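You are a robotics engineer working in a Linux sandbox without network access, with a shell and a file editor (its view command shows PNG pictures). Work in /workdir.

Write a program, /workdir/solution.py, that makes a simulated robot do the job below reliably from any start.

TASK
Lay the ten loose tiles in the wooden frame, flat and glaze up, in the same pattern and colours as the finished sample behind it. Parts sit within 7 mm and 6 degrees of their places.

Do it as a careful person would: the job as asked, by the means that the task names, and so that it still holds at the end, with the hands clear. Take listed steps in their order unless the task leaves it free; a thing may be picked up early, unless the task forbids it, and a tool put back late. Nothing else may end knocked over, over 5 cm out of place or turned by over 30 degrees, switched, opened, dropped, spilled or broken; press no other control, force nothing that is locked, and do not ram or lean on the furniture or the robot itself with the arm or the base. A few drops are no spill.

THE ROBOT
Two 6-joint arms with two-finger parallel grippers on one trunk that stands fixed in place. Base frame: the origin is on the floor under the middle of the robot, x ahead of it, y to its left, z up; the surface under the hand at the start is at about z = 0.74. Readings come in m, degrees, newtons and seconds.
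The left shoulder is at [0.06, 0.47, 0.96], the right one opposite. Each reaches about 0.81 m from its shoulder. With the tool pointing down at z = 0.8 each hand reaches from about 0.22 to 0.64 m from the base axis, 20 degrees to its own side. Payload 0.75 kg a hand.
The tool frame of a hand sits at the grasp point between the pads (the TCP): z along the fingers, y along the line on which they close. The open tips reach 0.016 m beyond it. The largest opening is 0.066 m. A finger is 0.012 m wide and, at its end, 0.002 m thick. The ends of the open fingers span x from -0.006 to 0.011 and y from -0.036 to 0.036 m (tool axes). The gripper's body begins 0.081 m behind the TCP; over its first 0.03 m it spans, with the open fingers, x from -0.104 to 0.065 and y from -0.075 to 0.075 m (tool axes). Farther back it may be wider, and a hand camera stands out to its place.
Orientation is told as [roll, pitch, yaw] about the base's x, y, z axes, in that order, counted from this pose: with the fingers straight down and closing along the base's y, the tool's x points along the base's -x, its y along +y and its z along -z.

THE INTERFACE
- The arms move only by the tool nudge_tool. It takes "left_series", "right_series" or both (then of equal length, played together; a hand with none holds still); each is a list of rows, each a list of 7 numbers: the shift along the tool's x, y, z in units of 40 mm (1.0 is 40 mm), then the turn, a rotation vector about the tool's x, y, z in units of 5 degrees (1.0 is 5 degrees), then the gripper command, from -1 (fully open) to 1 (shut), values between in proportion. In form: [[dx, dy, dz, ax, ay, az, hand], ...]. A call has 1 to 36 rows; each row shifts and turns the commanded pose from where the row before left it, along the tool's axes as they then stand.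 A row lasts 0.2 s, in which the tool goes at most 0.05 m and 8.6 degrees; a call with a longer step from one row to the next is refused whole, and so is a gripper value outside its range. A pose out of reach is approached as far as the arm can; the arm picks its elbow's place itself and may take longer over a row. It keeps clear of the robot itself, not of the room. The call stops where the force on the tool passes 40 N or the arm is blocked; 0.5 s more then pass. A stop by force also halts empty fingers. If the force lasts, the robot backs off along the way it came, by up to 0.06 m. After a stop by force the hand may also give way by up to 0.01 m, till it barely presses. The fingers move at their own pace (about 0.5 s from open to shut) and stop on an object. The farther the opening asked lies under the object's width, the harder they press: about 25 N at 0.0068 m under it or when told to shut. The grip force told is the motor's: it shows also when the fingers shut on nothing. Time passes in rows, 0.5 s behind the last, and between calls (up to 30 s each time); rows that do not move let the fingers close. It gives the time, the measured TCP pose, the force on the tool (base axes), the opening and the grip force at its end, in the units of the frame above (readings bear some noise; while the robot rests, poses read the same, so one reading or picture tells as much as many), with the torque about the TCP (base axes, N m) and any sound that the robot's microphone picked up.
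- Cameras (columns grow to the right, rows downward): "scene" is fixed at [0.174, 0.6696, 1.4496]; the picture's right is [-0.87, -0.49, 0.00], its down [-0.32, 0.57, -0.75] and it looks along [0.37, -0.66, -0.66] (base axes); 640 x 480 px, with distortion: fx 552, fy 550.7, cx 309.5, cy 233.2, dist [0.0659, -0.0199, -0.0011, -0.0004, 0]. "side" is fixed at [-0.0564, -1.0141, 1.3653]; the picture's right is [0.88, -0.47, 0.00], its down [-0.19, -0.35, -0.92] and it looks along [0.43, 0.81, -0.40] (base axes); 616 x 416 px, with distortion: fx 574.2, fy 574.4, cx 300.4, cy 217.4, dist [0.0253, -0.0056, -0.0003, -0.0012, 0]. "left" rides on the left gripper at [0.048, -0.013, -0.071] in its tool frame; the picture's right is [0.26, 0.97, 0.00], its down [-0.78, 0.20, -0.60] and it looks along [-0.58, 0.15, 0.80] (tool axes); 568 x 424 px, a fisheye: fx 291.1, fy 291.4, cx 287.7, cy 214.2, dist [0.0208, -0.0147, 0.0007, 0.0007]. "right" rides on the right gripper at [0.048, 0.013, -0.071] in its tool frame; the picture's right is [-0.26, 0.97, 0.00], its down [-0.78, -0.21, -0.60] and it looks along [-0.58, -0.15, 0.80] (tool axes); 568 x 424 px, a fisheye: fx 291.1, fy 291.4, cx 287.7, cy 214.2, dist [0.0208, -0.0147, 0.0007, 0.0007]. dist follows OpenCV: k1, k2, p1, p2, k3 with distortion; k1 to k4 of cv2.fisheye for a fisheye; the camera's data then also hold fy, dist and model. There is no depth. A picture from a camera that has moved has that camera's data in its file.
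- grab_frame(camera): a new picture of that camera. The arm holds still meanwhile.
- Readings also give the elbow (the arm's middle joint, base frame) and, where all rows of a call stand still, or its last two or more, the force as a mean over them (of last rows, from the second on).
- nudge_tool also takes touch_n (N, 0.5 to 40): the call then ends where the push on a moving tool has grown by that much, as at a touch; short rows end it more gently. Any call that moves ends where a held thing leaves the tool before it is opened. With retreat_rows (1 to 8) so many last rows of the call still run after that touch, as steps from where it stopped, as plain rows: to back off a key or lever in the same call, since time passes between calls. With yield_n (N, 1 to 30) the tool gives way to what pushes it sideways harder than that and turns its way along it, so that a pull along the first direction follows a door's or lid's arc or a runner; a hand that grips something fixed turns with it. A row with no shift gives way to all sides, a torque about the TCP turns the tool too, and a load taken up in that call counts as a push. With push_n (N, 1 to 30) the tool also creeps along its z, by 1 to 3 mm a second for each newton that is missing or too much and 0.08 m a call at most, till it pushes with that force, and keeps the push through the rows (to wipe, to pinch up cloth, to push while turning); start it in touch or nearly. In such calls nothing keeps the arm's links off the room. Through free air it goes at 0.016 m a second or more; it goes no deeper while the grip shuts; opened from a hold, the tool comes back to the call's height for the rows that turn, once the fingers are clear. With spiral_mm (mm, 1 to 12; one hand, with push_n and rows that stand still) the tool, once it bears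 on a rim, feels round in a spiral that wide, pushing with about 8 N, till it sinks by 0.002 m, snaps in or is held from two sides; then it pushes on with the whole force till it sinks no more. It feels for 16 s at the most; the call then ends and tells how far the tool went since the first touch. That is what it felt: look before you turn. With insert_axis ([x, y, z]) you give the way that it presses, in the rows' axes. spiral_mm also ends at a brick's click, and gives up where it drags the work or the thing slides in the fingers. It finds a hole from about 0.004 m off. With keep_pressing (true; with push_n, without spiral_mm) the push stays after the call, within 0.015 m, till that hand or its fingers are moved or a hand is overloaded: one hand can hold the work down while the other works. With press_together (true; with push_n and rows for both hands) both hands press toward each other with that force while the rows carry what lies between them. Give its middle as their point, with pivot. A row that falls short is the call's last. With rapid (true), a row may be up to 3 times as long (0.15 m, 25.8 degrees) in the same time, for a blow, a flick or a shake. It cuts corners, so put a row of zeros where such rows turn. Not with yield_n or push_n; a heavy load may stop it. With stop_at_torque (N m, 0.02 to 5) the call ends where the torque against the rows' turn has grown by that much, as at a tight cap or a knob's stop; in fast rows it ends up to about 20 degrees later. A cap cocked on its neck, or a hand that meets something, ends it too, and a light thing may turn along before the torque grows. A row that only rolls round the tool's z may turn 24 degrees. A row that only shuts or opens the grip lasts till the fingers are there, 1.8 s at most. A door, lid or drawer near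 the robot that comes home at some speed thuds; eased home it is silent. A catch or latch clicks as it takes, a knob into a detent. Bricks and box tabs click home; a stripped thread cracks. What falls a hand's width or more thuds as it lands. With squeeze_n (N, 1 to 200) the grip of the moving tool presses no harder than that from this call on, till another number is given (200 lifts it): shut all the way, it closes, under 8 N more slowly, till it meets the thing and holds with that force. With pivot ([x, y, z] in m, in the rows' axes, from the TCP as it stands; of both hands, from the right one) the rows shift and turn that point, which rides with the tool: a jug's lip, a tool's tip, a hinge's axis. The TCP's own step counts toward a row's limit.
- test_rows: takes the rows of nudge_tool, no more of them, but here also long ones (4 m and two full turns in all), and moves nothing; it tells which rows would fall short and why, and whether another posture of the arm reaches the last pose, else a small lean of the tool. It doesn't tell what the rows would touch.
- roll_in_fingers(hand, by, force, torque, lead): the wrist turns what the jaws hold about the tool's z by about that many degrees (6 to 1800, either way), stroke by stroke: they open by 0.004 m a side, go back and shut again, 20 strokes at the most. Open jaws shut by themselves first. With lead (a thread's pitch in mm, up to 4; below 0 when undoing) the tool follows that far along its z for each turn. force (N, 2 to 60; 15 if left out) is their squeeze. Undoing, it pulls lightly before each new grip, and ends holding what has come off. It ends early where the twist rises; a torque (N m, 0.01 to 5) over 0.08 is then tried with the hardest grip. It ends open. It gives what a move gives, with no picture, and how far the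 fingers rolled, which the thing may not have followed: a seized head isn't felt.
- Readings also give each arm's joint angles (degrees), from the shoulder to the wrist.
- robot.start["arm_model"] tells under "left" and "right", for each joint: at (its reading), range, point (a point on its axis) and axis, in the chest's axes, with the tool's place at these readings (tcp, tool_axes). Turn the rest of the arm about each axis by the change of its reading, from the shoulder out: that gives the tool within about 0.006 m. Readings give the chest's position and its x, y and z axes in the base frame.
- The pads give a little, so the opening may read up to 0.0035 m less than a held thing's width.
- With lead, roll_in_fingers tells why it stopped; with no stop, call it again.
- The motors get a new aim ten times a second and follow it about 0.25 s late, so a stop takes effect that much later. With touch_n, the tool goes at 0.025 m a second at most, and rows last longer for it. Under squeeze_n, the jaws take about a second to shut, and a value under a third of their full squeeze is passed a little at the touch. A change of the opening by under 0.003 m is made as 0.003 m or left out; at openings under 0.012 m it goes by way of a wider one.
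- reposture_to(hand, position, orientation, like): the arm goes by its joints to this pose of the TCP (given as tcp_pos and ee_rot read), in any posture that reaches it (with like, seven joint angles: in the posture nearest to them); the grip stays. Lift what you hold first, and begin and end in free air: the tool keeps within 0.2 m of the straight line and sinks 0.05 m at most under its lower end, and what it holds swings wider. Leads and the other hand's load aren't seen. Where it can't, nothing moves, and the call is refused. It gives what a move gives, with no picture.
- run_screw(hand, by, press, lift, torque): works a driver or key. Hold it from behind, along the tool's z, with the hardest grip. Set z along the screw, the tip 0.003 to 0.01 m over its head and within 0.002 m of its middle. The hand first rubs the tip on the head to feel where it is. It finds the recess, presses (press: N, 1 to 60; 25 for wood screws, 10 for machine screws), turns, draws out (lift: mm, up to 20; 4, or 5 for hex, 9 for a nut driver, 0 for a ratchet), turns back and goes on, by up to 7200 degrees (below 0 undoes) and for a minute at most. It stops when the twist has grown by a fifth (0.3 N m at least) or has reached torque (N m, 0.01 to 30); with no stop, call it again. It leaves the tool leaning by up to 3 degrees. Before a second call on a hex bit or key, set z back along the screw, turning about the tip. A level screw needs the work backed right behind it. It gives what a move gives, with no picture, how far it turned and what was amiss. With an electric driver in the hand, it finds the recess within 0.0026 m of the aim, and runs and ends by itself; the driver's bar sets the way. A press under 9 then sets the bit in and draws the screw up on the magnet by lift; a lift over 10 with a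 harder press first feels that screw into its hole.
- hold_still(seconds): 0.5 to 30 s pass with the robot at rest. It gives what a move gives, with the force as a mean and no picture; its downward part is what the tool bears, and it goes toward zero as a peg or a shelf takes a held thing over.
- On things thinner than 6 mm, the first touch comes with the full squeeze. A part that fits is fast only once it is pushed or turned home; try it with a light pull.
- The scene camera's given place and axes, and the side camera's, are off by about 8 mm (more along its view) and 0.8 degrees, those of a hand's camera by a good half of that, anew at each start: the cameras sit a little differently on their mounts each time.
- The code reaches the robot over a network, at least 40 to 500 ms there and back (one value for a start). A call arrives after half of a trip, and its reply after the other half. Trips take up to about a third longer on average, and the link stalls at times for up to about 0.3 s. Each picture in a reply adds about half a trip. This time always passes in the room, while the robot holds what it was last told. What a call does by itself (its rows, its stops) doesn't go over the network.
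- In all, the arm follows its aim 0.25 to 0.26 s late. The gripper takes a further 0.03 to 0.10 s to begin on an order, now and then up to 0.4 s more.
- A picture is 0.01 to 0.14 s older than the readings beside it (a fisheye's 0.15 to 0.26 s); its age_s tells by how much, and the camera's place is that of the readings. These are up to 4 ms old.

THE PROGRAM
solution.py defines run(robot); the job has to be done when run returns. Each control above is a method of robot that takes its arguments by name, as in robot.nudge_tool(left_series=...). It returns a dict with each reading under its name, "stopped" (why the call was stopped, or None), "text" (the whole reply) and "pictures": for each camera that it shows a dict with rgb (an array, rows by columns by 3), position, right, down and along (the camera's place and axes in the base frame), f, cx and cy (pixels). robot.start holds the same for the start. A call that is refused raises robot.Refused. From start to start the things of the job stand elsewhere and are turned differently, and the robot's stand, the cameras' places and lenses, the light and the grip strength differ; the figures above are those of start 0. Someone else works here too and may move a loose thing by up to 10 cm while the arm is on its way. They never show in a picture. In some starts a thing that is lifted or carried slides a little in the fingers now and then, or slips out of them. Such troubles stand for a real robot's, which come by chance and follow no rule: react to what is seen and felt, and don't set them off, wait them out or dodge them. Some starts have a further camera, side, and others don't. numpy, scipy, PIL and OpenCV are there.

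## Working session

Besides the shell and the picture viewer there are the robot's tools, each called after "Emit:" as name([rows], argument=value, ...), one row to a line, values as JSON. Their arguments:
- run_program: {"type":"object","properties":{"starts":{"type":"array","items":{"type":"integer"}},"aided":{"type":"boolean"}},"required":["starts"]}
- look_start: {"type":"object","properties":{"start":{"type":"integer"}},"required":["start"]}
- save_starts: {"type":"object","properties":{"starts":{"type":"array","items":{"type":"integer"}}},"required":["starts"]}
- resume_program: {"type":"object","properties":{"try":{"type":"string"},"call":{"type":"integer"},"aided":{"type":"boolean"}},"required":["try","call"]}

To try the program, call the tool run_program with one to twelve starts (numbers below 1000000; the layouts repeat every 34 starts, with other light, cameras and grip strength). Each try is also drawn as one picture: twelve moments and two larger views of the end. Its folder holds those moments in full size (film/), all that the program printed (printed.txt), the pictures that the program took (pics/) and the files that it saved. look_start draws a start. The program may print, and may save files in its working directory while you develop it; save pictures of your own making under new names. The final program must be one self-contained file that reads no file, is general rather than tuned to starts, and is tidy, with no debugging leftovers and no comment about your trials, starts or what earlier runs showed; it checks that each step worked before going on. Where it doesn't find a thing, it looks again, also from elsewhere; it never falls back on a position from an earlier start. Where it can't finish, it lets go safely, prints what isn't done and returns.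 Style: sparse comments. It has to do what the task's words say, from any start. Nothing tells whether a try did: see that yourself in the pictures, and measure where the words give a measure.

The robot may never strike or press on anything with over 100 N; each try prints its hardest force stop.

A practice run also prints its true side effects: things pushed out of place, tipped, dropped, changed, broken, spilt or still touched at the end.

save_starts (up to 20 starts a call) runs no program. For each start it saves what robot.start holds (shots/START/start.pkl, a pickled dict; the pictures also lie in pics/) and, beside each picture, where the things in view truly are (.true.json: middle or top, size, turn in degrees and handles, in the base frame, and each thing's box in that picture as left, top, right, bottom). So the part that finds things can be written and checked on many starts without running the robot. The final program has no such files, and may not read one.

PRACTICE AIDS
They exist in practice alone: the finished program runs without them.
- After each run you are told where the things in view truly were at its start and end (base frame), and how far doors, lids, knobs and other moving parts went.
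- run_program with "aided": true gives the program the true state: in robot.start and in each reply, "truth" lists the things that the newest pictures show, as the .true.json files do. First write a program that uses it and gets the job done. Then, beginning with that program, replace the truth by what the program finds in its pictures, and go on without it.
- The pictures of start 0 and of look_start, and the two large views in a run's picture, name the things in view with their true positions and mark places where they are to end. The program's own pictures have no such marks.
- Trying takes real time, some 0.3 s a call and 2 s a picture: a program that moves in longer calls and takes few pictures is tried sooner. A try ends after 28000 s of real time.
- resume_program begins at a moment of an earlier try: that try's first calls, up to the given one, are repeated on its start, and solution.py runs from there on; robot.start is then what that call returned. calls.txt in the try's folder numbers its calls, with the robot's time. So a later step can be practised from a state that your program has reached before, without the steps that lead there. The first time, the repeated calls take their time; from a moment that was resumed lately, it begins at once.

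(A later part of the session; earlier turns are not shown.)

```bash
cd /workdir/dev && ls && wc -l p*.py && cat p1_base.py p2_vision.py
```

```text
__pycache__
b.sh
build.sh
cal1.py
cal2.py
cal3.py
cal4.py
chk1.py
chk2.py
chk3.py
col.py
d1.py
d2.py
d3.py
d4.py
d5.py
dbg.py
disc.pkl
drift.py
e1.py
e2.py
e3.py
e4.py
e5.py
e6.py
e7.py
ed.py
ev.py
fing.py
fm.py
fr.pkl
fr1.py
fr2.py
fr3.py
h1.py
kin.py
lagT.py
lagT2.py
lagq.py
lib.py
mkviews.py
mont.py
o.py
o_prop.py
old
p1_base.py
p2_vision.py
p3_arm.py
p4_find.py
p5_world.py
p6_plan.py
p7_job.py
pf.pkl
pf.py
pf2.py
poses.pkl
reach.py
rp.py
rp_a0.pkl
rp_a1.pkl
rp_base.pkl
rp_m1.pkl
rp_m2.pkl
rp_m3_0.05.pkl
rp_m3_0.1.pkl
rp_m3_0.2.pkl
rp_m4.pkl
rp_m5.pkl
rp_m5p.pkl
rp_m6.pkl
rp_m6p.pkl
rp_m7.pkl
rp_s0.pkl
rp_s1.pkl
rp_s2.pkl
rp_x.pkl
seg.sh
show.py
smp.py
smp2.py
smp3.py
sp.py
sq.py
sv.py
t_dbg.py
t_disc.py
t_find.py
t_plan.py
t_rep.py
t_smp.py
t_tip.py
t_tr.py
tips.py
tips2.py
v16
v17
views.pkl
vis0.py
worst.py
x
   188 p1_base.py
   226 p2_vision.py
   257 p3_arm.py
   179 p4_find.py
   220 p5_world.py
   332 p6_plan.py
   405 p7_job.py
    49 pf.py
    16 pf2.py
  1872 total
import collections
import functools
import itertools

import cv2
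import numpy as np
from scipy.optimize import linear_sum_assignment
from scipy.spatial.transform import Rotation

DEG = np.pi / 180
UP, LEVEL = np.array([0.0, 0.0, 1.0]), np.array([1.0, 1.0, 0.0])
CORNERS = np.array(list(itertools.product((-1, 1), repeat=3)))

# The kit, in metres.
TABLE_Z, BOARD_Z, FLOOR_Z, RAIL_Z = 0.740, 0.752, 0.764, 0.771
BOARD_HALF = np.array([0.16, 0.44, 0.006])
FRAME_OUT, FRAME_IN = 0.122, 0.1049
TILES, CELLS, PITCH, WIDTH, THICK = 10, 4, 0.052, 0.050, 0.010
COLOURS = ("white", "yellow", "green", "blue")
PAINT = {  # top face, side face
    "wood": [(190, 163, 122), (130, 105, 75)],
    "rail": [(135, 78, 45), (80, 45, 25)],
    "floor": [(145, 143, 138), (100, 98, 95)],
    "white": [(232, 232, 229), (182, 180, 176)],
    "yellow": [(215, 172, 55), (170, 128, 42)],
    "green": [(88, 135, 98), (52, 80, 57)],
    "blue": [(48, 80, 140), (33, 46, 82)],
}
GLAZES = np.array([[0.16, 0.68], [-0.22, 0.04], [-0.30, -0.48]])  # chroma of the colours after white
WOOD = np.array([0.115, 0.22])
SAMPLE_SLOPE, SAMPLE_Z = 60 * DEG, 0.862
# A tile is laid within TIGHT, left alone within LOOSE, and has to be within LIMIT.
TIGHT, LOOSE, LIMIT = (0.0048, 3 * DEG), (0.006, 4.8 * DEG), (0.007, 6 * DEG)

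# The hand, in its tool frame. TIP lies between the fingers' lowest corners when the tool leans.
TIP = np.array([0.0098, 0.0, 0.0157])
TOOL_DOWN = np.diag([-1.0, 1.0, -1.0])
OPEN, RELEASE = 0.066, 0.058
CARRY_Z = 0.803


class Upset(Exception):
    """A step did not go as planned; the job looks again and plans anew."""


class Stuck(Exception):
    """The job cannot be finished."""


def turn(v):
    return cv2.Rodrigues(np.asarray(v, float))[0]


def turn_of(R):
    return Rotation.from_matrix(R).as_rotvec()


def about_z(a):
    return Rotation.from_rotvec(np.multiply.outer(a, UP)).as_matrix() if np.ndim(a) else turn([0, 0, a])


def heading(a):
    return np.array([np.cos(a), np.sin(a), 0.0])


def bearing(v):
    return np.arctan2(v[1], v[0])


def wrap(a, period=2 * np.pi):
    return (a + period / 2) % period - period / 2


def leaning(azimuth, lean):
    """Tool axes with the fingers leaning out toward azimuth and closing on a level line."""
    return about_z(azimuth) @ turn([0, -lean, 0]) @ TOOL_DOWN


def flat_root(shift, spin):
    """Root of the pose covariance of a thing that lies flat."""
    return np.eye(6)[:, [0, 1, 5]] * [shift, shift, spin]


def full_root(shift, spin):
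    return np.diag([shift] * 3 + [spin] * 3)


@functools.cache
def hand_points(opening, pitch=0.0015):
    """Points on the fingers and on the gripper's body, in tool axes from TIP."""
    fingers = [(x, side * (opening / 2 + y), 0.016 - back)
               for back in np.r_[0:0.015:pitch, 0.015:0.06:4 * pitch] for side in (1, -1)
               for x in (-0.1 * back, 0.0105 + 0.29 * back) for y in (0, 0.0015 + 0.23 * back)]
    ends = [(x, side * (opening / 2 + 0.0015), 0.016) for x in np.arange(pitch / 2, 0.01, pitch / 2) for side in (1, -1)]
    body = [(x, y, -0.081) for x in (-0.104, 0.065) for y in np.linspace(-0.075, 0.075, 7)]
    return np.array(fingers + ends + body) - TIP


def gaps(points, boxes):
    """For each box (middle, axes, half sizes), how far each point stays beside or above it."""
    out = np.ones((len(boxes), *points.shape[:-1]))
    for i, (p, R, half) in enumerate(boxes):
        x, y, z = np.moveaxis((points - p) @ R, -1, 0)
        out[i] = np.maximum(np.maximum(np.abs(x) - half[0], np.abs(y) - half[1]), z - half[2])
    return out


def clearance(points, boxes):
    """The least gap of each set of points to the boxes."""
    return gaps(points, boxes).min(axis=(0, -1), initial=1)


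class Body:
    """A rigid thing made of boxes, each (middle, half sizes, paint) in the thing's own axes."""

    def __init__(self, p, yaw, parts):
        self.p, self.R, self.parts = np.array(p, float), about_z(yaw), parts
        self.carrier, self.fit, self.shown, self.missed = None, 0.0, 0, 0
        self.found = self.flat = True

    @property
    def yaw(self):
        return bearing(self.R[:, 0])

    @property
    def tilt(self):
        return np.arccos(min(self.R[2, 2], 1))

    def local(self, points):
        return (points - self.p) @ self.R

    def place(self, points):
        return self.p + points @ self.R.T

    def boxes(self):
        return [(self.place(middle), self.R, half) for middle, half, _ in self.parts]


class Tile(Body):
    def __init__(self, p, yaw, colour, cells):
        self.cells, self.hues, self.votes = cells, np.zeros(len(COLOURS)), 0.0
        self.half = np.array([WIDTH + (cells - 1) * PITCH, WIDTH, THICK]) / 2
        super().__init__(p, yaw, [(np.zeros(3), self.half, colour)])
        self.period = cells * np.pi / 2
        self.corners = CORNERS * self.half
        ring = self.corners[[0, 2, 6, 4, 0]] * LEVEL
        self.rim = np.vstack([np.linspace(a, b, round(np.abs(a - b).max() / 0.005), False) for a, b in zip(ring, ring[1:])])

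    @property
    def colour(self):
        return self.parts[0][2]

    def become(self, seen):
        self.p, self.R, self.flat, self.carrier, self.found, self.missed = seen.p, seen.R, seen.flat, seen.carrier, True, 0

    def paint(self, hues):
        """Glare only ever pales a glaze, so the strongest hue seen counts."""
        self.hues = np.maximum(self.hues, hues)
        self.parts = [(np.zeros(3), self.half, COLOURS[self.hues.argmax()])]


class Frame(Body):
    def __init__(self, p, yaw):
        backer, rail, band = (FLOOR_Z - BOARD_Z) / 2, (RAIL_Z - FLOOR_Z) / 2, (FRAME_OUT - FRAME_IN) / 2
        parts = [(-UP * backer, np.array([FRAME_OUT, FRAME_OUT, backer]), "floor")]
        for k in range(4):
            half = [FRAME_OUT, band, rail] if k % 2 else [band, FRAME_OUT, rail]
            parts.append((heading(k * np.pi / 2) * (FRAME_IN + band) + UP * rail, np.array(half), "rail"))
        super().__init__([*p[:2], FLOOR_Z], yaw, parts)


class Slot:
    """A tile's place in the pattern, in the frame's axes."""

    def __init__(self, cells, colour):
        self.spots = np.array([divmod(cell, CELLS) for cell in cells])
        self.cells, self.colour = len(cells), colour
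        self.middle = np.r_[((CELLS - 1) / 2 - self.spots.mean(0)) * PITCH, THICK / 2]
        self.half = np.r_[WIDTH + np.ptp(self.spots, axis=0) * PITCH, THICK] / 2
        self.yaw = np.pi / 2 if self.half[1] > self.half[0] else 0.0
        self.tile, self.done, self.tries, self.widened = None, False, 0, []

    def __str__(self):
        return "the %s tile at row %d, column %d" % (self.colour, *self.spots[0] + 1)

    def borders(self, other, way):
        """Whether the other slot lies right beside this one, that way."""
        return other is not self and any((spot == other.spots).all(1).any() for spot in self.spots - np.round(way[:2]))
TONE = np.array([[0.2, 0.2, 0.2], [0.8, -0.8, 0.0], [0.4, 0.4, -0.8]], np.float32).T


def tone(rgb):
    """Log brightness, red-green and yellow-blue: steps in these ignore gain and colour cast."""
    return np.log(np.asarray(rgb, np.float32) + 14) @ TONE


def sample(image, px, fill=0):
    px = px.astype(np.float32)
    return cv2.remap(image, px[..., 0], px[..., 1], cv2.INTER_LINEAR, borderValue=fill)


class View:
    def __init__(self, pic):
        self.rgb = np.asarray(pic["rgb"], np.float32)
        self.size = np.array(self.rgb.shape[1::-1])
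        self.f = np.array([pic["f"], pic.get("fy", pic["f"])], float)
        self.c = np.array([pic["cx"], pic["cy"]], float)
        self.k = np.r_[np.asarray(pic.get("dist", []), float), np.zeros(5)][:5]
        self.fisheye = pic.get("model") == "fisheye"
        self.p = np.array(pic["position"], float)
        self.R = Rotation.from_matrix(np.array([pic["right"], pic["down"], pic["along"]]).T).as_matrix()
        soft = cv2.GaussianBlur(self.rgb, (0, 0), 1)
        top = soft.max(2)
        level = np.percentile(top, 75)
        robot = ((top < 0.3 * level) & (top - soft.min(2) < 0.09 * level)).astype(np.uint8)
        robot = cv2.morphologyEx(robot, cv2.MORPH_OPEN, np.ones((7, 7), np.uint8))
        self.hidden = cv2.dilate(robot, np.ones((5, 5), np.uint8)).astype(np.float32)

    def mask_hand(self, line):
        """A hand's camera sees the hand only below this line of points; dark patches above it are shadows."""
        px = self.pixels(line)
        rows, columns = np.ogrid[:self.size[1], :self.size[0]]
        above = rows < np.interp(columns, *px[px[:, 0].argsort()].T) - 6
        self.hidden[above & (np.hypot(columns - self.c[0], rows - self.c[1]) < self.f[0])] = 0
        self.hidden = cv2.morphologyEx(self.hidden, cv2.MORPH_CLOSE, np.ones((23, 23), np.uint8))

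    def pixels(self, points):
        x, y, z = np.moveaxis((points - self.p) @ self.R, -1, 0)
        k = self.k
        if self.fisheye:
            r = np.hypot(x, y) + 1e-12
            a = np.arctan2(r, z)
            s = np.minimum(a * a, 2.2)
            g = a * (1 + s * (k[0] + s * (k[1] + s * (k[2] + s * k[3])))) / r
            return np.stack([x * g, y * g], -1) * self.f + self.c
        z = np.maximum(z, 1e-3)
        x, y = x / z, y / z
        s = np.minimum(x * x + y * y, 1.5)
        g = 1 + s * (k[0] + s * (k[1] + s * k[4]))
        return np.stack([x * g + 2 * k[2] * x * y + k[3] * (s + 2 * x * x),
                         y * g + 2 * k[3] * x * y + k[2] * (s + 2 * y * y)], -1) * self.f + self.c

    def rays(self, px):
        K = np.array([[self.f[0], 0, self.c[0]], [0, self.f[1], self.c[1]], [0, 0, 1]])
        px = np.asarray(px, float).reshape(-1, 1, 2)
        flat = cv2.fisheye.undistortPoints(px, K, self.k[:4]) if self.fisheye else cv2.undistortPoints(px, K, self.k)
        d = np.c_[flat.reshape(-1, 2), np.ones(len(px))]
        return d / np.linalg.norm(d, axis=1)[:, None] @ self.R.T

    def shows(self, points):
        px = self.pixels(points)
        inside = (px > 3).all(1) & (px < self.size - 4).all(1)
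        return inside & (sample(self.hidden, px[None], 1)[0] == 0)


def cast(origin, rays, bodies):
    """Distance, body index and paint of the face that each ray hits first, and whether it is glazed or may lie in a dark seam."""
    reach, who = np.full(len(rays), np.inf), np.full(len(rays), -1)
    paints, (glazed, sunk) = np.tile(np.array(PAINT["wood"][0], float), (len(rays), 1)), np.zeros((2, len(rays)), bool)
    for i, body in enumerate(bodies):
        d = body.R.T @ rays.T
        d[np.abs(d) < 1e-9] = 1e-9
        for middle, half, paint in body.parts:
            centre, spread = (middle - (origin - body.p) @ body.R)[:, None] / d, half[:, None] / np.abs(d)
            near = centre - spread
            t = near.max(0)
            hit = (t < (centre + spread).min(0)) & (t > 0) & (t < reach)
            top = near[2, hit] == t[hit]
            reach[hit], who[hit], glazed[hit], sunk[hit] = t[hit], i, top & (paint in COLOURS), ~top | (paint == "floor")
            paints[hit] = np.where(top[:, None], *PAINT[paint])
    return reach, who, paints, glazed, sunk


def outline(body, view, pitch):
    """Points and directions along the edges of a body that face the camera, evenly spaced in the picture."""
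    eye = (view.p - body.p) @ body.R
    middles, axes, lengths = [], [], []
    for middle, half, _ in body.parts:
        for axis, signs in itertools.product(range(3), CORNERS[:4, 1:]):
            out = np.insert(signs, axis, 0)
            if ((eye - middle - out * half) * out > 0).any():
                middles.append(middle + out * half)
                axes.append(axis)
                lengths.append(half[axis] - 0.002)
    if not middles:
        return np.zeros((0, 3)), np.zeros((0, 3))
    middles, ways = body.p + np.array(middles) @ body.R.T, body.R.T[axes]
    u = np.linspace(-1, 1, 17) * np.array(lengths)[:, None]
    px = view.pixels(middles[:, None] + u[..., None] * ways[:, None])
    runs = np.cumsum(np.minimum(np.linalg.norm(np.diff(px, axis=1, prepend=px[:, :1]), axis=2), 100), axis=1)
    counts = (runs[:, -1] / pitch + 0.6).astype(int)
    u = np.concatenate([np.interp((np.arange(n) + 0.5) / max(n, 1) * run[-1], run, v) for n, run, v in zip(counts, runs, u)])
    ways = np.repeat(ways, counts, axis=0)
    return np.repeat(middles, counts, axis=0) + u[:, None] * ways, ways


class Edges:
    """Visible model edges of the chosen bodies, each point with its best matches across the edge."""

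    def __init__(self, view, bodies, chosen, reach):
        self.count, self.bodies = 0, bodies
        parts = [outline(body, view, (7 if view.fisheye else 3.5) * (1.5 if reach > 30 else 1)) for body in chosen]
        owner = np.repeat([bodies.index(body) for body in chosen], [len(part[0]) for part in parts])
        if len(owner) < 4:
            return
        points, ways = np.concatenate(parts, axis=1)
        keep = view.shows(points)
        if keep.sum() < 4:
            return
        points, ways, owner = points[keep], ways[keep], owner[keep]
        px, distance = view.pixels(points), np.linalg.norm(points - view.p, axis=1)
        along = view.pixels(points + ways * 1e-4) - px
        along /= np.linalg.norm(along, axis=1)[:, None] + 1e-12
        normal = along[:, ::-1] * [1, -1]
        rays = np.vstack([view.rays(px - normal * 1.2), view.rays(px + normal * 1.2), (points - view.p) / distance[:, None]])
        depth, who, paints, glazed, sunk = (a.reshape(3, len(px), -1) for a in cast(view.p, rays, bodies))
        own, held = who[..., 0] == owner, np.array([body.carrier is view for body in bodies])[owner]
        glared = np.where(glazed, 0.25 * paints + 0.75 * 235, paints)
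        shaded = np.where(np.where(held, ~own, sunk[..., 0])[..., None], 0.2 * paints, paints)
        steps = np.array([tone(p[1]) - tone(p[0]) for p in (paints, glared, shaded)])
        keep = (depth[2, :, 0] > distance - 0.0015) & (np.linalg.norm(steps[0], axis=1) > 0.1)
        keep &= np.where(held, own[0] != own[1], own[0] | own[1])  # a held tile's faces are lit alike: only its outline counts
        if keep.sum() < 4:
            return
        self.points, self.ways, self.owner, self.px, self.normal = (a[keep] for a in (points, ways, owner, px, normal))
        self.count = len(self.points)
        self.match(view, along[keep], steps[:, keep], reach)
        self.slope = np.stack([((view.pixels(self.points + d * 1e-5) - self.px) * self.normal).sum(1) * 1e5
                               for d in np.eye(3)], 1)

    def match(self, view, along, steps, reach):
        u = np.arange(-reach - 3, reach + 3.1, 0.5)
        line = self.px[:, None] + u[None, :, None] * self.normal[:, None]
        profile = sum(sample(view.rgb, line + a * along[:, None]) for a in (-1.5, 0, 1.5)) / 3
        tones = tone(profile)
        sharp = np.linalg.norm(profile[:, 7:-5] - profile[:, 5:-7] + profile[:, 8:-4] - profile[:, 4:-8], axis=2)
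        seen = (tones[:, 8:-4] + tones[:, 10:-2] - tones[:, 4:-8] - tones[:, 2:-10]) / 2
        strength = np.linalg.norm(seen, axis=2) + 1e-6
        score = 0.4 * np.clip(strength / 0.1 - 0.2, 0, 1)
        for step, trust in zip(steps, (1, 0.7, 1)):
            size = np.linalg.norm(step, axis=1)[:, None] + 1e-6
            agree = (seen * step[:, None]).sum(2) / (strength * size)
            score = np.maximum(score, trust * np.clip((agree - 0.35) / 0.5, 0, 1)
                               * np.clip(strength / (0.5 * np.maximum(size, 0.2)) - 0.15, 0, 1))
        peak = np.zeros_like(sharp, bool)
        peak[:, 1:-1] = (sharp[:, 1:-1] >= sharp[:, :-2]) & (sharp[:, 1:-1] > sharp[:, 2:])
        score = score * peak * np.clip(sharp / 25, 0, 1) * (sample(view.hidden, line, 1)[:, 6:-6] == 0)
        rows = np.arange(self.count)[:, None]
        best = np.argsort(-score, axis=1)[:, :4]
        i = np.clip(best, 1, sharp.shape[1] - 2)
        a, b, c = sharp[rows, i - 1], sharp[rows, i], sharp[rows, i + 1]
        self.offset = u[6:-6][i] + 0.5 * np.clip(0.5 * (a - c) / np.minimum(a - 2 * b + c, -1e-6), -1, 1)
        self.score = score[rows, best]

    def settle(self, J, centre, guesses, widths, weight=0.3):
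        """Anneal from each guess toward the matches under a unit prior about centre; keep the best."""
        for width in widths:
            pull = self.nearness(guesses @ J.T, width)
            total = pull.sum(2)
            target = (pull * self.offset).sum(2) / (total + 1e-9)
            total = total / (total + 0.25) * weight / max(width * width / 2, 0.6)
            info = (J.T * total[:, None]) @ J + np.eye(len(centre))
            guesses = np.linalg.solve(info, ((total * target) @ J + centre)[..., None])[..., 0]
        fits = self.nearness(guesses @ J.T, widths[-1]).max(2)
        best = (fits.sum(1) * weight - 0.25 * ((guesses - centre) ** 2).sum(1)).argmax()
        self.fit, self.info = fits[best], info[best]
        return guesses[best]

    def rate(self, body):
        """Note how many points a body shows and how well they fit, along whichever of its level axes does worse."""
        mine = self.owner == self.bodies.index(body)
        groups = [self.fit[mine & (np.abs(self.ways @ axis) > 0.9)] for axis in body.R.T[:2]]
        body.shown = min(map(len, groups))
        body.fit = min(group.mean() for group in groups) if body.shown else 0.0
        return self.fit[mine].mean() if mine.any() else 0.0

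    def nearness(self, shifts, width):
        return self.score * np.exp(-0.5 * np.minimum(((self.offset - shifts[:, :, None]) / width) ** 2, 60))


def align(view, bodies, chosen, free, levels):
    """Shift and turn the view and the bodies named in free onto the picture's edges.

    free maps each to a 6 x k root of its pose covariance; levels are (reach in px, guesses).
    A body moves with its carrier. Returns the last edges, or None if none show.
    """
    rng = np.random.default_rng(0)
    ends = np.cumsum([0] + [root.shape[1] for root in free.values()])
    spans = {thing: slice(a, b) for thing, a, b in zip(free, ends, ends[1:])}
    moved, edges = np.zeros(ends[-1]), None
    for reach, tries in levels:
        found = Edges(view, bodies, chosen, reach)
        if not found.count:
            break
        edges, columns = found, []
        for thing, root in free.items():
            rides = np.array([thing in (body, body.carrier) for body in bodies])[edges.owner] - float(thing is view)
            columns.append(np.c_[edges.slope, np.cross(edges.points - thing.p, edges.slope)] @ root * rides[:, None])
        J = np.hstack(columns)
        guesses = rng.normal(size=(tries, len(moved)))
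        guesses[0] = 0
        guesses *= min(1.3, 0.45 * reach / (np.sqrt(((guesses @ J.T) ** 2).mean()) + 1e-9))
        step = edges.settle(J, -moved, guesses, np.geomspace(max(reach / 4, 1.3), max(reach / 25, 1.1), 9))
        moved += step
        for thing, root in free.items():
            twist = root @ step[spans[thing]]
            Q, pivot = turn(twist[3:]), thing.p
            for part in [thing] + [body for body in bodies if body.carrier is thing]:
                part.p, part.R = pivot + Q @ (part.p - pivot) + twist[:3], Q @ part.R
    if edges:
        spread = np.linalg.inv(edges.info)
        edges.moved = {thing: moved[span] for thing, span in spans.items()}
        edges.narrow = {thing: np.linalg.cholesky(spread[span, span]) for thing, span in spans.items()}
    return edges
```

```bash
cd /workdir/dev && cat p3_arm.py p4_find.py
```

```text
class Friction:
    """Per joint, the reading minus the command: a usual part, a part of this posture, and one by direction."""

    DRIFT = np.array([0.05, 0.2, 0.2, 0.1, 0.1, 0.1]) * DEG
    NOISE = np.array([0.03, 0.05, 0.08, 0.45, 0.45, 0.45]) * DEG

    def __init__(self):
        self.parts = np.array([[0, 1.3, 0, 0, 0, 0], np.zeros(6), [-0.13, -0.9, -0.33, -0.25, -0.2, -0.2]]).T * DEG
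        doubt = np.array([[0.05, 0.3, 0.2, 0.1, 0.1, 0.1], self.DRIFT / DEG, [0.04, 0.15, 0.1, 0.1, 0.1, 0.1]]).T * DEG
        self.doubt = doubt[:, :, None] ** 2 * np.eye(3)

    def lag(self, way, load):
        return (self.terms(way, load) * self.parts).sum(1)

    @staticmethod
    def terms(way, load):
        scale = np.array([1, load, 1, 1, 1, 1])
        return np.c_[scale, np.ones(6), way * scale]

    def travel(self, angle):
        keep = np.exp(-(angle + 0.3 * DEG) / (15 * DEG))
        self.parts[:, 1] *= keep
        self.doubt = self.doubt * np.outer([1, keep, 1], [1, keep, 1])
        self.doubt[:, 1, 1] += (1 - keep ** 2) * self.DRIFT ** 2

    def learn(self, way, load, lag, moved):
        h = self.terms(way, load)
        pull = (self.doubt @ h[..., None])[..., 0]
        gain = pull / ((pull * h).sum(1) + self.NOISE ** 2)[:, None] * moved[:, None]
        self.parts += gain * np.clip(lag - self.lag(way, load), -DEG, DEG)[:, None]
        self.doubt -= gain[:, :, None] * pull[:, None]


class Arm:
    """One arm: its joint model, what the pictures have shown about that model's errors, and its moves."""

    # Joint offsets, camera mount shift and turn, shift of the arm's base.
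    DOUBT = np.r_[np.array([1.5, 1, 1, 4, 2, 4]) * DEG, [0.005] * 3, [0.5 * DEG] * 3, 0.014, 0.014, 0.004]
    PLAY = np.r_[np.array([0.06, 0.06, 0.06, 0.15, 0.15, 0.15]) * DEG, np.zeros(9)]
    MARGIN = np.array([5, 0.7, 14, 5, 5, 5]) * DEG
    GIVE = 0.15 * DEG

    def __init__(self, robot, name):
        self.robot, self.name = robot, name
        model = robot.start["arm_model"][name]
        self.joints = [i for i, (low, high) in enumerate(model["range"]) if high > low]
        axes, chest = np.array(robot.start["chest axes"]).T, np.array(robot.start["chest position"])
        self.zero = np.array(model["at"])[self.joints] * DEG
        self.low, self.high = np.array(model["range"])[self.joints].T * DEG + [self.MARGIN, -self.MARGIN]
        self.pivots = np.array(model["point"])[self.joints] @ axes.T + chest
        self.axes = np.array(model["axis"])[self.joints] @ axes.T
        self.axes /= np.linalg.norm(self.axes, axis=1)[:, None]
        self.home = (axes @ model["tcp"] + chest, Rotation.from_matrix(axes @ np.array(model["tool_axes"]).T).as_matrix())
        self.shoulder = self.pivots[1]
        self.side = np.sign(self.shoulder[1])
        self.hand = np.linalg.norm(self.home[0] - self.pivots[4])
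        self.upper, self.fore = np.linalg.norm(np.diff(self.pivots[[1, 2, 4]], axis=0), axis=1)
        elbow = self.forward(self.high)[3][2] - self.shoulder
        self.droop = np.arccos(elbow[2] / self.upper)
        self.error, self.doubt = np.zeros(15), np.diag(self.DOUBT ** 2)
        self.friction, self.grip, self.way, self.adrift = Friction(), OPEN, np.ones(6), True
        self.read(robot.start)
        self.command, self.aim = self.q, self.forward(self.q)[:2]
        view = View(robot.start["pictures"][name])
        self.mount = (self.aim[1].T @ (view.p - self.aim[0]), self.aim[1].T @ view.R)

    def forward(self, q):
        R, t, axes, pivots = np.eye(3), np.zeros(3), [], []
        for axis, pivot, angle in zip(self.axes, self.pivots, q - self.zero):
            axes.append(R @ axis)
            pivots.append(R @ pivot + t)
            Q = turn(axis * angle)
            t, R = t + R @ (pivot - Q @ pivot), R @ Q
        return R @ self.home[0] + t, R @ self.home[1], np.array(axes), np.array(pivots)

    def pose(self, q=None, error=None):
        """True place of TIP, true tool axes, and their Jacobian."""
        error = self.error if error is None else error
        p, R, axes, pivots = self.forward((self.q if q is None else q) + error[:6])
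        p = p + R @ TIP
        return p + error[12:], R, np.vstack([np.cross(axes, p - pivots).T, axes.T])

    @property
    def tip(self):
        return self.pose()[0]

    def camera(self, error=None):
        error = self.error if error is None else error
        p, R, _ = self.pose(error=error)
        return p + R @ (self.mount[0] + error[6:9] - TIP), R @ turn(error[9:12]) @ self.mount[1]

    def camera_slope(self):
        p, R = self.camera()
        moved = [self.camera(self.error + 1e-5 * d) for d in np.eye(15)]
        return np.array([np.r_[a - p, turn_of(B @ R.T)] for a, B in moved]).T * 1e5

    def sight(self, view):
        """Put a view at the camera's modelled pose; gives the root of that pose's covariance."""
        (p, R, _), (view.p, view.R) = self.pose(), self.camera()
        view.mask_hand(p + np.outer(np.linspace(-0.3, 0.3, 61), R[:, 1]))
        return np.c_[self.camera_slope() @ np.linalg.cholesky(self.doubt), full_root(0.0003, 0.08 * DEG)]

    def learn(self, moved, narrow=None):
        """Take over how far a picture moved the view that sight gave."""
        root = np.linalg.cholesky(self.doubt)
        self.error = self.error + root @ moved[:15]
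        if narrow is not None:
            self.doubt = root @ narrow[:15] @ narrow[:15].T @ root.T

    def learn_tip(self, seen):
        """Fit the camera's mount to where it sees TIP, given in the camera's axes."""
        arm = turn(self.error[9:12]) @ self.mount[1] @ seen
        slope = np.c_[np.zeros((3, 6)), np.eye(3), np.cross(np.eye(3), arm).T, np.zeros((3, 3))]
        gain = self.doubt @ slope.T @ np.linalg.inv(slope @ self.doubt @ slope.T + np.eye(3) * 0.0004 ** 2)
        self.error = self.error + gain @ (TIP - self.mount[0] - self.error[6:9] - arm)
        self.doubt = self.doubt - gain @ slope @ self.doubt

    def read(self, state):
        """Take the joint readings, refined by the TCP's, which are rounded apart from them."""
        self.state, self.gap = state, state[self.name + "_finger_gap"]
        q = np.array(state[self.name + "_joint angles"])[self.joints] * DEG
        R = Rotation.from_euler("xyz", state[self.name + "_ee_rot"], degrees=True).as_matrix() @ TOOL_DOWN
        p, Q, axes, pivots = self.forward(q)
        J = np.vstack([6 * np.cross(axes, p - pivots).T, axes.T])
        miss = np.r_[6 * (state[self.name + "_tcp_pos"] - p), turn_of(R @ Q.T)]
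        self.q = q + np.linalg.solve(J.T @ J + np.eye(6), J.T @ miss)

    def spare(self, tip, R):
        """How much reach is left at this pose; low down, the shoulder's limit cuts it short."""
        wrist = tip - self.error[12:] - R @ (TIP + UP * self.hand) - self.shoulder
        out, up = np.linalg.norm(wrist[..., :2], axis=-1), wrist[..., 2]
        tilt = np.minimum(np.arctan2(out, up), self.droop + self.error[1])
        return self.fore - np.hypot(out - self.upper * np.sin(tilt), up - self.upper * np.cos(tilt))

    def approach(self, tip, R, q, free):
        """Set the free joints, within their limits, for the tip's place first and the tool's turn second."""
        weight = np.array([1.0] * 3 + [0.02 if len(free) > 3 else 0] * 3)
        for _ in range(40):
            p, Q, J = self.pose(q)
            miss, joints = np.r_[tip - p, turn_of(R @ Q.T)] * weight, free
            for _ in range(2):
                A, step = J[:, joints] * weight[:, None], np.zeros(6)
                step[joints] = np.linalg.solve(A.T @ A + 1e-8 * np.eye(len(joints)), A.T @ miss)
                joints = [j for j in joints if not (q[j] <= self.low[j] and step[j] < 0 or q[j] >= self.high[j] and step[j] > 0)]
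            q = np.clip(q + step * min(1, 0.4 / (np.abs(step).max() + 1e-12)), self.low, self.high)
            if np.abs(step).max() < 1e-4:
                break
        return q

    def postures(self, tip, R):
        """The joint readings, for either bend of the wrist, that truly give this pose."""
        wrist = tip - R @ (TIP + UP * self.hand) - self.shoulder - self.error[12:]
        q = np.array([-self.side * bearing(wrist), 35 * DEG, 80 * DEG, 0, 0, 0]) - self.error[:6]
        for _ in range(12):
            _, _, axes, pivots = self.forward(q + self.error[:6])
            J = np.cross(axes[:3], pivots[4] - pivots[:3]).T
            step = np.linalg.solve(J.T @ J + 1e-7 * np.eye(3), J.T @ (wrist + self.shoulder - pivots[4]))
            q[:3] += step * min(1, 0.5 / (np.abs(step).max() + 1e-12))
            q[2] = max(q[2], self.low[2])
        _, Q, axes, _ = self.forward(q + self.error[:6])
        side = np.cross(axes[3], axes[4])
        basis = np.array([axes[3], axes[4], side]).T
        M = basis.T @ R @ Q.T @ basis
        found = []
        for sign in (1, -1):
            bend = [np.arctan2(sign * M[1, 0], -sign * M[2, 0]), sign * np.arccos(np.clip(M[0, 0], -1, 1)),
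                    np.arctan2(sign * M[0, 1], sign * M[0, 2])]
            goal = self.approach(tip, R, wrap(q + np.r_[0, 0, 0, bend]), list(range(6)))
            p, Q1, _ = self.pose(goal)
            if np.linalg.norm(p - tip) < 0.001 and np.linalg.norm(turn_of(Q1 @ R.T)) < 2 * DEG:
                found.append(goal)
        return found

    def route(self, tip, R, start, step=0.025):
        """Joint targets that take the tip along a straight line while the tool turns as evenly as it can to R."""
        p, R0, _ = self.pose(start)
        swing, options = turn_of(R @ R0.T), []
        for goal in self.postures(tip, R):
            n = int(max(np.linalg.norm(tip - p) / step, np.abs(goal - start).max() / (8 * DEG))) + 1
            path, q, worst = [], start, 0
            for s in np.arange(1, n) / n:
                Q = turn(swing * s) @ R0
                q = self.approach(p + (tip - p) * s, Q, np.r_[q[:3], start[3] + (goal[3] - start[3]) * s, q[4:]], [0, 1, 2, 4, 5])
                worst = max(worst, np.linalg.norm(turn_of(self.pose(q)[1] @ Q.T)))
                path.append(q)
            if np.abs(q - goal).max() > 40 * DEG:
                path = [self.approach(p + (tip - p) * s, R, start + (goal - start) * s, [0, 1, 2]) for s in np.arange(1, n) / n]
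                worst += 60 * DEG
            options.append((worst + 0.03 * np.abs(goal - start).max() + 0.3 * max(abs(goal[3]) - 100 * DEG, 0), path + [goal]))
        if not options:
            raise Upset("out of reach")
        return min(options, key=lambda option: option[0])[1]

    def line(self, tip, step=0.006):
        """Joint targets for a short straight move with the wrist at rest, as its joints stick and slip."""
        p, R, _ = self.pose()
        n = int(np.linalg.norm(tip - p) / step) + 1
        return [self.approach(p + (tip - p) * k / n, R, self.q, [0, 1, 2]) for k in range(1, n + 1)]

    def send(self, commands):
        """Play joint commands as rows of tool steps, splitting any that are too long."""
        squeeze = float(np.clip(1 - 2 * self.grip / OPEN, -1, 1))
        rows = []
        for command in commands:
            (p, R), (p1, R1) = self.aim, self.forward(command)[:2]
            spin = turn_of(R.T @ R1)
            n = int(max(np.linalg.norm(p1 - p) / 0.045, np.linalg.norm(spin) / (8 * DEG))) + 1
            for _ in range(n):
                rows.append([*map(float, np.r_[R.T @ (p1 - p) / 0.04, spin / (5 * DEG)] / n), squeeze])
                R = R @ turn(spin / n)
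            self.command, self.aim = command, (p1, R1)
        for first in range(0, len(rows), 36):
            self.read(self.robot.nudge_tool(**{self.name + "_series": rows[first:first + 36]}))
            if self.state["stopped"] or "out of reach" in self.state["text"]:
                self.command, self.aim, self.adrift = self.q, self.forward(self.q)[:2], True
                raise Upset(self.state["stopped"] or "the arm fell short")

    def anchor(self):
        """At the start and after a stop the commanded pose is unknown; a move to the present pose makes it known again."""
        pose = [self.state[self.name + key] for key in ("_tcp_pos", "_ee_rot", "_joint angles")]
        self.adrift = False
        self.read(self.robot.reposture_to(hand=self.name, position=pose[0], orientation=pose[1], like=pose[2]))
        self.command, self.aim = self.q, self.forward(self.q)[:2]

    def load(self, q):
        return np.linalg.norm((self.forward(q)[3][4] - self.shoulder)[:2]) / 0.55

    def trail(self):
        """How far the joints trail their commands; the stiff first one by no more than its friction, so that no push builds up."""
        lag = self.q - self.command
        lag[0] = np.clip(lag[0], self.friction.lag(1, 1)[0] - self.GIVE, self.friction.lag(-1, 1)[0] + self.GIVE)
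        return lag

    def follow(self, path, free=True):
        """Run through joint targets, leading each joint by its friction, and learn that friction in free air."""
        travel = np.abs(path - self.q).max(0)
        self.friction.travel(travel[:3].max())
        self.doubt = self.doubt + np.diag(self.PLAY ** 2) * min(1, 0.1 + travel.max() / (20 * DEG))
        commands, before, lag, moved = [], self.q, self.trail(), np.zeros(6, bool)
        goes_on = travel < (0 if free else 1.5 * DEG)
        for q in path:
            moves = np.abs(q - before) > 0.03 * DEG
            goes_on &= ~moves | (np.sign(q - before) == self.way)
            self.way, moved = np.where(moves, np.sign(q - before), self.way), moved | moves
            lag = np.where(moves & ~goes_on, self.friction.lag(self.way, self.load(q)), lag)
            commands.append(q - lag)
            before = np.where(moves, q, before)
        self.send(commands + commands[-1:])
        if free:
            self.friction.learn(self.way, self.load(self.q), self.q - self.command, moved)

    def fingers(self, opening):
        """Ease off whatever the hand presses on, then open or shut it."""
        if np.abs(self.q - self.command - self.trail()).max() > 0.1 * DEG:
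            self.send([self.q - self.trail()])
        self.grip = opening
        self.send([self.command])
def grid(a, b):
    return np.stack(np.meshgrid(a, b, indexing="ij"), -1).reshape(-1, 2)


def visible_tones(view, bodies, points):
    distance = np.linalg.norm(points - view.p, axis=1)
    clear = view.shows(points) & (cast(view.p, (points - view.p) / distance[:, None], bodies)[0] > distance - 0.002)
    return tone(sample(view.rgb, view.pixels(points)[None])[0])[clear]


def wood_tone(view, bodies, frame):
    """The board's tone, which serves as the picture's white balance; None if little of it shows."""
    flat = grid(np.linspace(-0.13, 0.13, 14), np.linspace(-0.4, 0.4, 40))
    tones = visible_tones(view, bodies, frame.p + np.c_[flat, np.full(len(flat), BOARD_Z - FLOOR_Z)] @ frame.R.T)
    return np.median(tones, 0) if len(tones) > 30 else None


def hues_of(chroma, white=0.36):
    """How much of each glaze's colour a chroma shows; white gets a fixed share."""
    size = np.linalg.norm(GLAZES, axis=1)
    along = chroma @ GLAZES.T / size
    across = np.sqrt(np.maximum((chroma ** 2).sum(-1)[..., None] - along ** 2, 0))
    return np.insert(np.clip((along - across) / size, 0, 1), 0, white, axis=-1)


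def tile_hues(view, bodies, tile, wood):
    """Hues of a tile's top and of those sides that show large enough, and the top's tone."""
    flat = grid(np.linspace(-0.75, 0.75, 7), np.linspace(-0.75, 0.75, 5))
    top = visible_tones(view, bodies, tile.p + (np.c_[flat, np.ones(len(flat))] * tile.half) @ tile.R.T)
    if len(top) < 12:
        return hues_of(np.zeros(2)), None
    hues = np.percentile(hues_of(top[:, 1:] - wood[1:] + WOOD), 60, axis=0)
    for k in range(4):
        line = heading(k * np.pi / 2) + np.linspace(-0.7, 0.7, 9)[:, None] * heading((k + 1) * np.pi / 2)
        line = tile.p + (line * tile.half + UP * 0.001) @ tile.R.T
        side = visible_tones(view, bodies, line)
        if len(side) > 6 and np.linalg.norm(view.pixels(line[4]) - view.pixels(line[4] + UP * THICK)) > 9:
            hues = np.maximum(hues, 0.6 * hues_of(np.median(side, 0)[1:] - wood[1:] + WOOD))
    return hues, np.median(top, 0)


def edge_maps(view, centre, yaw, span, cell, length):
    """Tone steps across x and across y, averaged along that length, on a level plane seen from above."""
    n, k = int(2 * span / cell) | 1, int(length / cell) | 1
    u = (np.arange(n) - n // 2) * cell
    px = view.pixels(centre + np.c_[grid(u, u), np.zeros(n * n)] @ about_z(yaw).T).reshape(n, n, 2)
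    tones, hidden = tone(sample(cv2.GaussianBlur(view.rgb, (0, 0), 0.7), px)), sample(view.hidden, px, 1)
    for angle in np.arange(0, 90, 5):
        M = cv2.getRotationMatrix2D((n // 2, n // 2), -float(angle), 1)
        turned, blind = cv2.warpAffine(tones, M, (n, n)), cv2.warpAffine(hidden, M, (n, n), borderValue=1)
        maps = []
        for axis, box in enumerate(((k, 1), (1, k))):
            step = sum(np.roll(turned, -d, axis) - np.roll(turned, d, axis) for d in (1, 2)) / 2
            maps.append(cv2.blur(step * (cv2.blur(blind, (5, 5)) < 0.01)[..., None], box))
        yield yaw + angle * DEG, maps


def peaks(score, least, yaw, centre, cell):
    spots = np.argwhere((score > least) & (score == cv2.dilate(score, np.ones((15, 15), np.uint8))))
    return [(score[i, j], centre + about_z(yaw) @ [(i - len(score) // 2) * cell, (j - len(score) // 2) * cell, 0])
            for i, j in spots]


def frame_in(view, centre, span):
    """The best fitting frame within that span of a place, or None."""
    cell, found, centre = 0.004, [], np.r_[centre[:2], RAIL_Z]
    step = tone(PAINT["rail"][0]) - tone(PAINT["floor"][0])
    inner, outer = round(FRAME_IN / cell), round(FRAME_OUT / cell)
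    for yaw, maps in edge_maps(view, centre, 0, span + FRAME_OUT, cell, 0.18):
        sides = []
        for axis, sign in itertools.product((0, 1), (1, -1)):
            inward = cv2.dilate(sign * maps[axis] @ step, np.ones((3, 3), np.uint8))
            outward = cv2.dilate(-sign * maps[axis] @ step, np.ones((3, 3), np.uint8))
            sides.append(np.clip(np.minimum(np.roll(inward, -sign * inner, axis), 1.5 * np.roll(outward, -sign * outer, axis))
                                 / (step @ step), 0, 0.8))
        found += [(*spot, yaw) for spot in peaks(np.mean(sides, 0), 0.2, yaw, centre, cell)]
    best = None
    for _, p, yaw in sorted(found, key=lambda spot: -spot[0])[:4]:
        frame = Frame(p, wrap(yaw, np.pi / 2))
        edges = align(view, [frame], [frame], {frame: flat_root(0.005, 3 * DEG)}, ((10, 10), (4, 1), (3, 1)))
        if edges and edges.count > 80:
            frame.fit, frame.shown = edges.fit.mean(), edges.count
            if best is None or frame.fit > best.fit:
                best = frame
    return best


def tile_spots(view, centre, span, height):
    """Places, turns and cell counts where the view shows the outline of a tile's top at that height."""
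    cell, found, centre = 0.0025, [], np.r_[centre[:2], height]
    half = round(WIDTH / 2 / cell)
    for yaw, maps in edge_maps(view, centre, 0, span, cell, 0.036):
        steps = [np.tanh(np.sqrt(np.einsum("ijk,ijk->ij", m, m)) / 0.17) for m in maps]
        shapes = [(1, yaw, 0, [np.roll(steps[axis], d, axis) for axis in (0, 1) for d in (half, -half)])]
        for axis in (0, 1):
            sides = [np.roll(steps[axis], d, axis) for d in (2 * half, -2 * half)]
            sides += [np.roll(steps[1 - axis], (d, e), (0, 1)) for d in (half, -half) for e in (half, -half)]
            shapes.append((2, yaw + axis * np.pi / 2, 0.5 * steps[axis], sides))
        inside = 0.3 * np.maximum(*steps)
        for cells, long_way, seam, sides in shapes:
            score = (np.mean(sides, 0) + np.min(sides, 0)) / 2 - np.maximum(seam, inside)
            found += [(*spot, long_way, cells) for spot in peaks(score, 0.38, yaw, centre, cell)]
    kept = []
    for spot in sorted(found, key=lambda spot: -spot[0]):
        if all(np.linalg.norm(spot[1] - other[1]) > 0.012 or spot[3] != other[3] for other in kept):
            kept.append(spot)
    return kept[:24]


def read_sample(view, frame, wood):
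    """Hues of the sample's cells and the strength of the seams below and right of them; None if not in view."""
    def spread(u, v, yaw):
        return (u[..., None] * np.array([np.cos(SAMPLE_SLOPE), 0, np.sin(SAMPLE_SLOPE)])
                + v[..., None] * np.array([0.0, 1.0, 0.0])) @ about_z(yaw).T

    tones = tone(cv2.GaussianBlur(view.rgb, (0, 0), 0.7))
    steep = np.sqrt(sum((cv2.Sobel(tones, -1, *d) ** 2).sum(2) for d in ((1, 0), (0, 1))))
    steep = cv2.GaussianBlur(np.tanh(steep / 0.3) * (1 - view.hidden), (0, 0), 1)
    middles = ((CELLS - 1) / 2 - np.arange(CELLS)) * PITCH
    lines, runs = (CELLS / 2 - np.arange(CELLS + 1)) * PITCH, (middles[:, None] + [-0.012, 0.012]).ravel()
    on, off = (np.vstack([grid(a, runs), grid(runs, a)]) for a in (lines, middles))
    weights = np.r_[np.full(len(on), 1 / len(on)), np.full(len(off), -1 / len(off))]
    centre, yaw = np.r_[frame.p[:2] + [0.25, 0], SAMPLE_Z], 0
    for shifts, spins in ((grid(np.arange(-0.08, 0.081, 0.006), np.arange(-0.15, 0.151, 0.004)), np.arange(-12, 13, 4)),
                          (grid(*[np.arange(-0.006, 0.007, 0.0015)] * 2), np.arange(-3, 3.1, 1))):
        centres, turns = centre + np.c_[shifts, np.zeros(len(shifts))], yaw + spins * DEG
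        scores = np.array([sample(steep, view.pixels(centres[:, None] + spread(*np.vstack([on, off]).T, a))) @ weights
                           for a in turns])
        i, j = np.unravel_index(scores.argmax(), scores.shape)
        centre, yaw = centres[j], turns[i]
    cells = grid(middles, middles)[:, None] + grid(*[np.linspace(-0.016, 0.016, 4)] * 2)
    cells = centre + spread(cells[..., 0], cells[..., 1], yaw)
    if scores.max() < 0.46 or view.shows(cells.reshape(-1, 3)).mean() < 0.97:
        return None
    chroma = sample(tones, view.pixels(cells))[..., 1:] - wood[1:] + WOOD
    seams = [[sample(steep, view.pixels(centre + spread(*(grid(middles, middles) + side).T, yaw))[None])[0]
              for side in sides] for sides in ([(-PITCH / 2, d) for d in (-0.015, 0, 0.015)],
                                               [(d, -PITCH / 2) for d in (-0.015, 0, 0.015)])]
    return np.median(hues_of(chroma, 0.22), axis=1), np.median(seams, axis=1)


def best_pattern(hues, seams, tiles):
    """The slots for these tiles that agree best with the sample's hues and seams, or None."""
    @functools.cache
    def fill(free, stock):
        if not free:
            return 0, ()
        cell, best = free[0], (-np.inf, ())
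        shapes = [((cell,), 0), ((cell, cell + CELLS), seams[0][cell])]
        shapes += [((cell, cell + 1), seams[1][cell])] if (cell + 1) % CELLS else []
        for (cells, seam), (count, colour) in itertools.product(shapes, set(stock)):
            if len(cells) == count and set(cells) <= set(free):
                i = stock.index((count, colour))
                score, rest = fill(tuple(c for c in free if c not in cells), stock[:i] + stock[i + 1:])
                best = max(best, (score + hues[cells, COLOURS.index(colour)].sum() - seam, ((cells, colour), *rest)))
        return best

    score, parts = fill(tuple(range(CELLS ** 2)), tuple(sorted((tile.cells, tile.colour) for tile in tiles)))
    return [Slot(*part) for part in parts] if np.isfinite(score) else None


def seen_tip(views, arm):
    """Where a hand's camera sees TIP between the open fingers, in its own axes; None if they do not stand out."""
    view, ends = views[-1], []
    view.p, view.R = arm.mount
    brightest = np.max([other.rgb.max(2) for other in views], axis=0)
    for side in (-1, 1):
        corner = view.pixels(TIP + [0, side * arm.gap / 2, 0]).astype(int) - 55
        patch = brightest[corner[1]:corner[1] + 110, corner[0]:corner[0] + 110]
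        patch = cv2.resize(patch, None, fx=4, fy=4, interpolation=cv2.INTER_CUBIC)
        limit = np.mean(np.percentile(patch, (5, 5, 75)))
        dark = cv2.morphologyEx((patch < limit).astype(np.uint8), cv2.MORPH_OPEN, np.ones((5, 5), np.uint8))
        _, labels, stats, _ = cv2.connectedComponentsWithStats(dark)
        finger = np.argwhere(labels == 1 + stats[1:, cv2.CC_STAT_AREA].argmax())[:, ::-1]
        ends.append((finger[(finger @ [0.6 * side, 1]).argmin()] + 0.5) / 4 - 0.5 + corner)
    rays = view.rays(ends)
    ranges, residue = np.linalg.lstsq(np.c_[-rays[0], rays[1]], [0, arm.gap, 0], rcond=None)[:2]
    tip = ranges @ rays / 2
    return tip @ view.R if residue[0] < 0.002 ** 2 and np.linalg.norm(view.p + tip - TIP) < 0.02 else None
```

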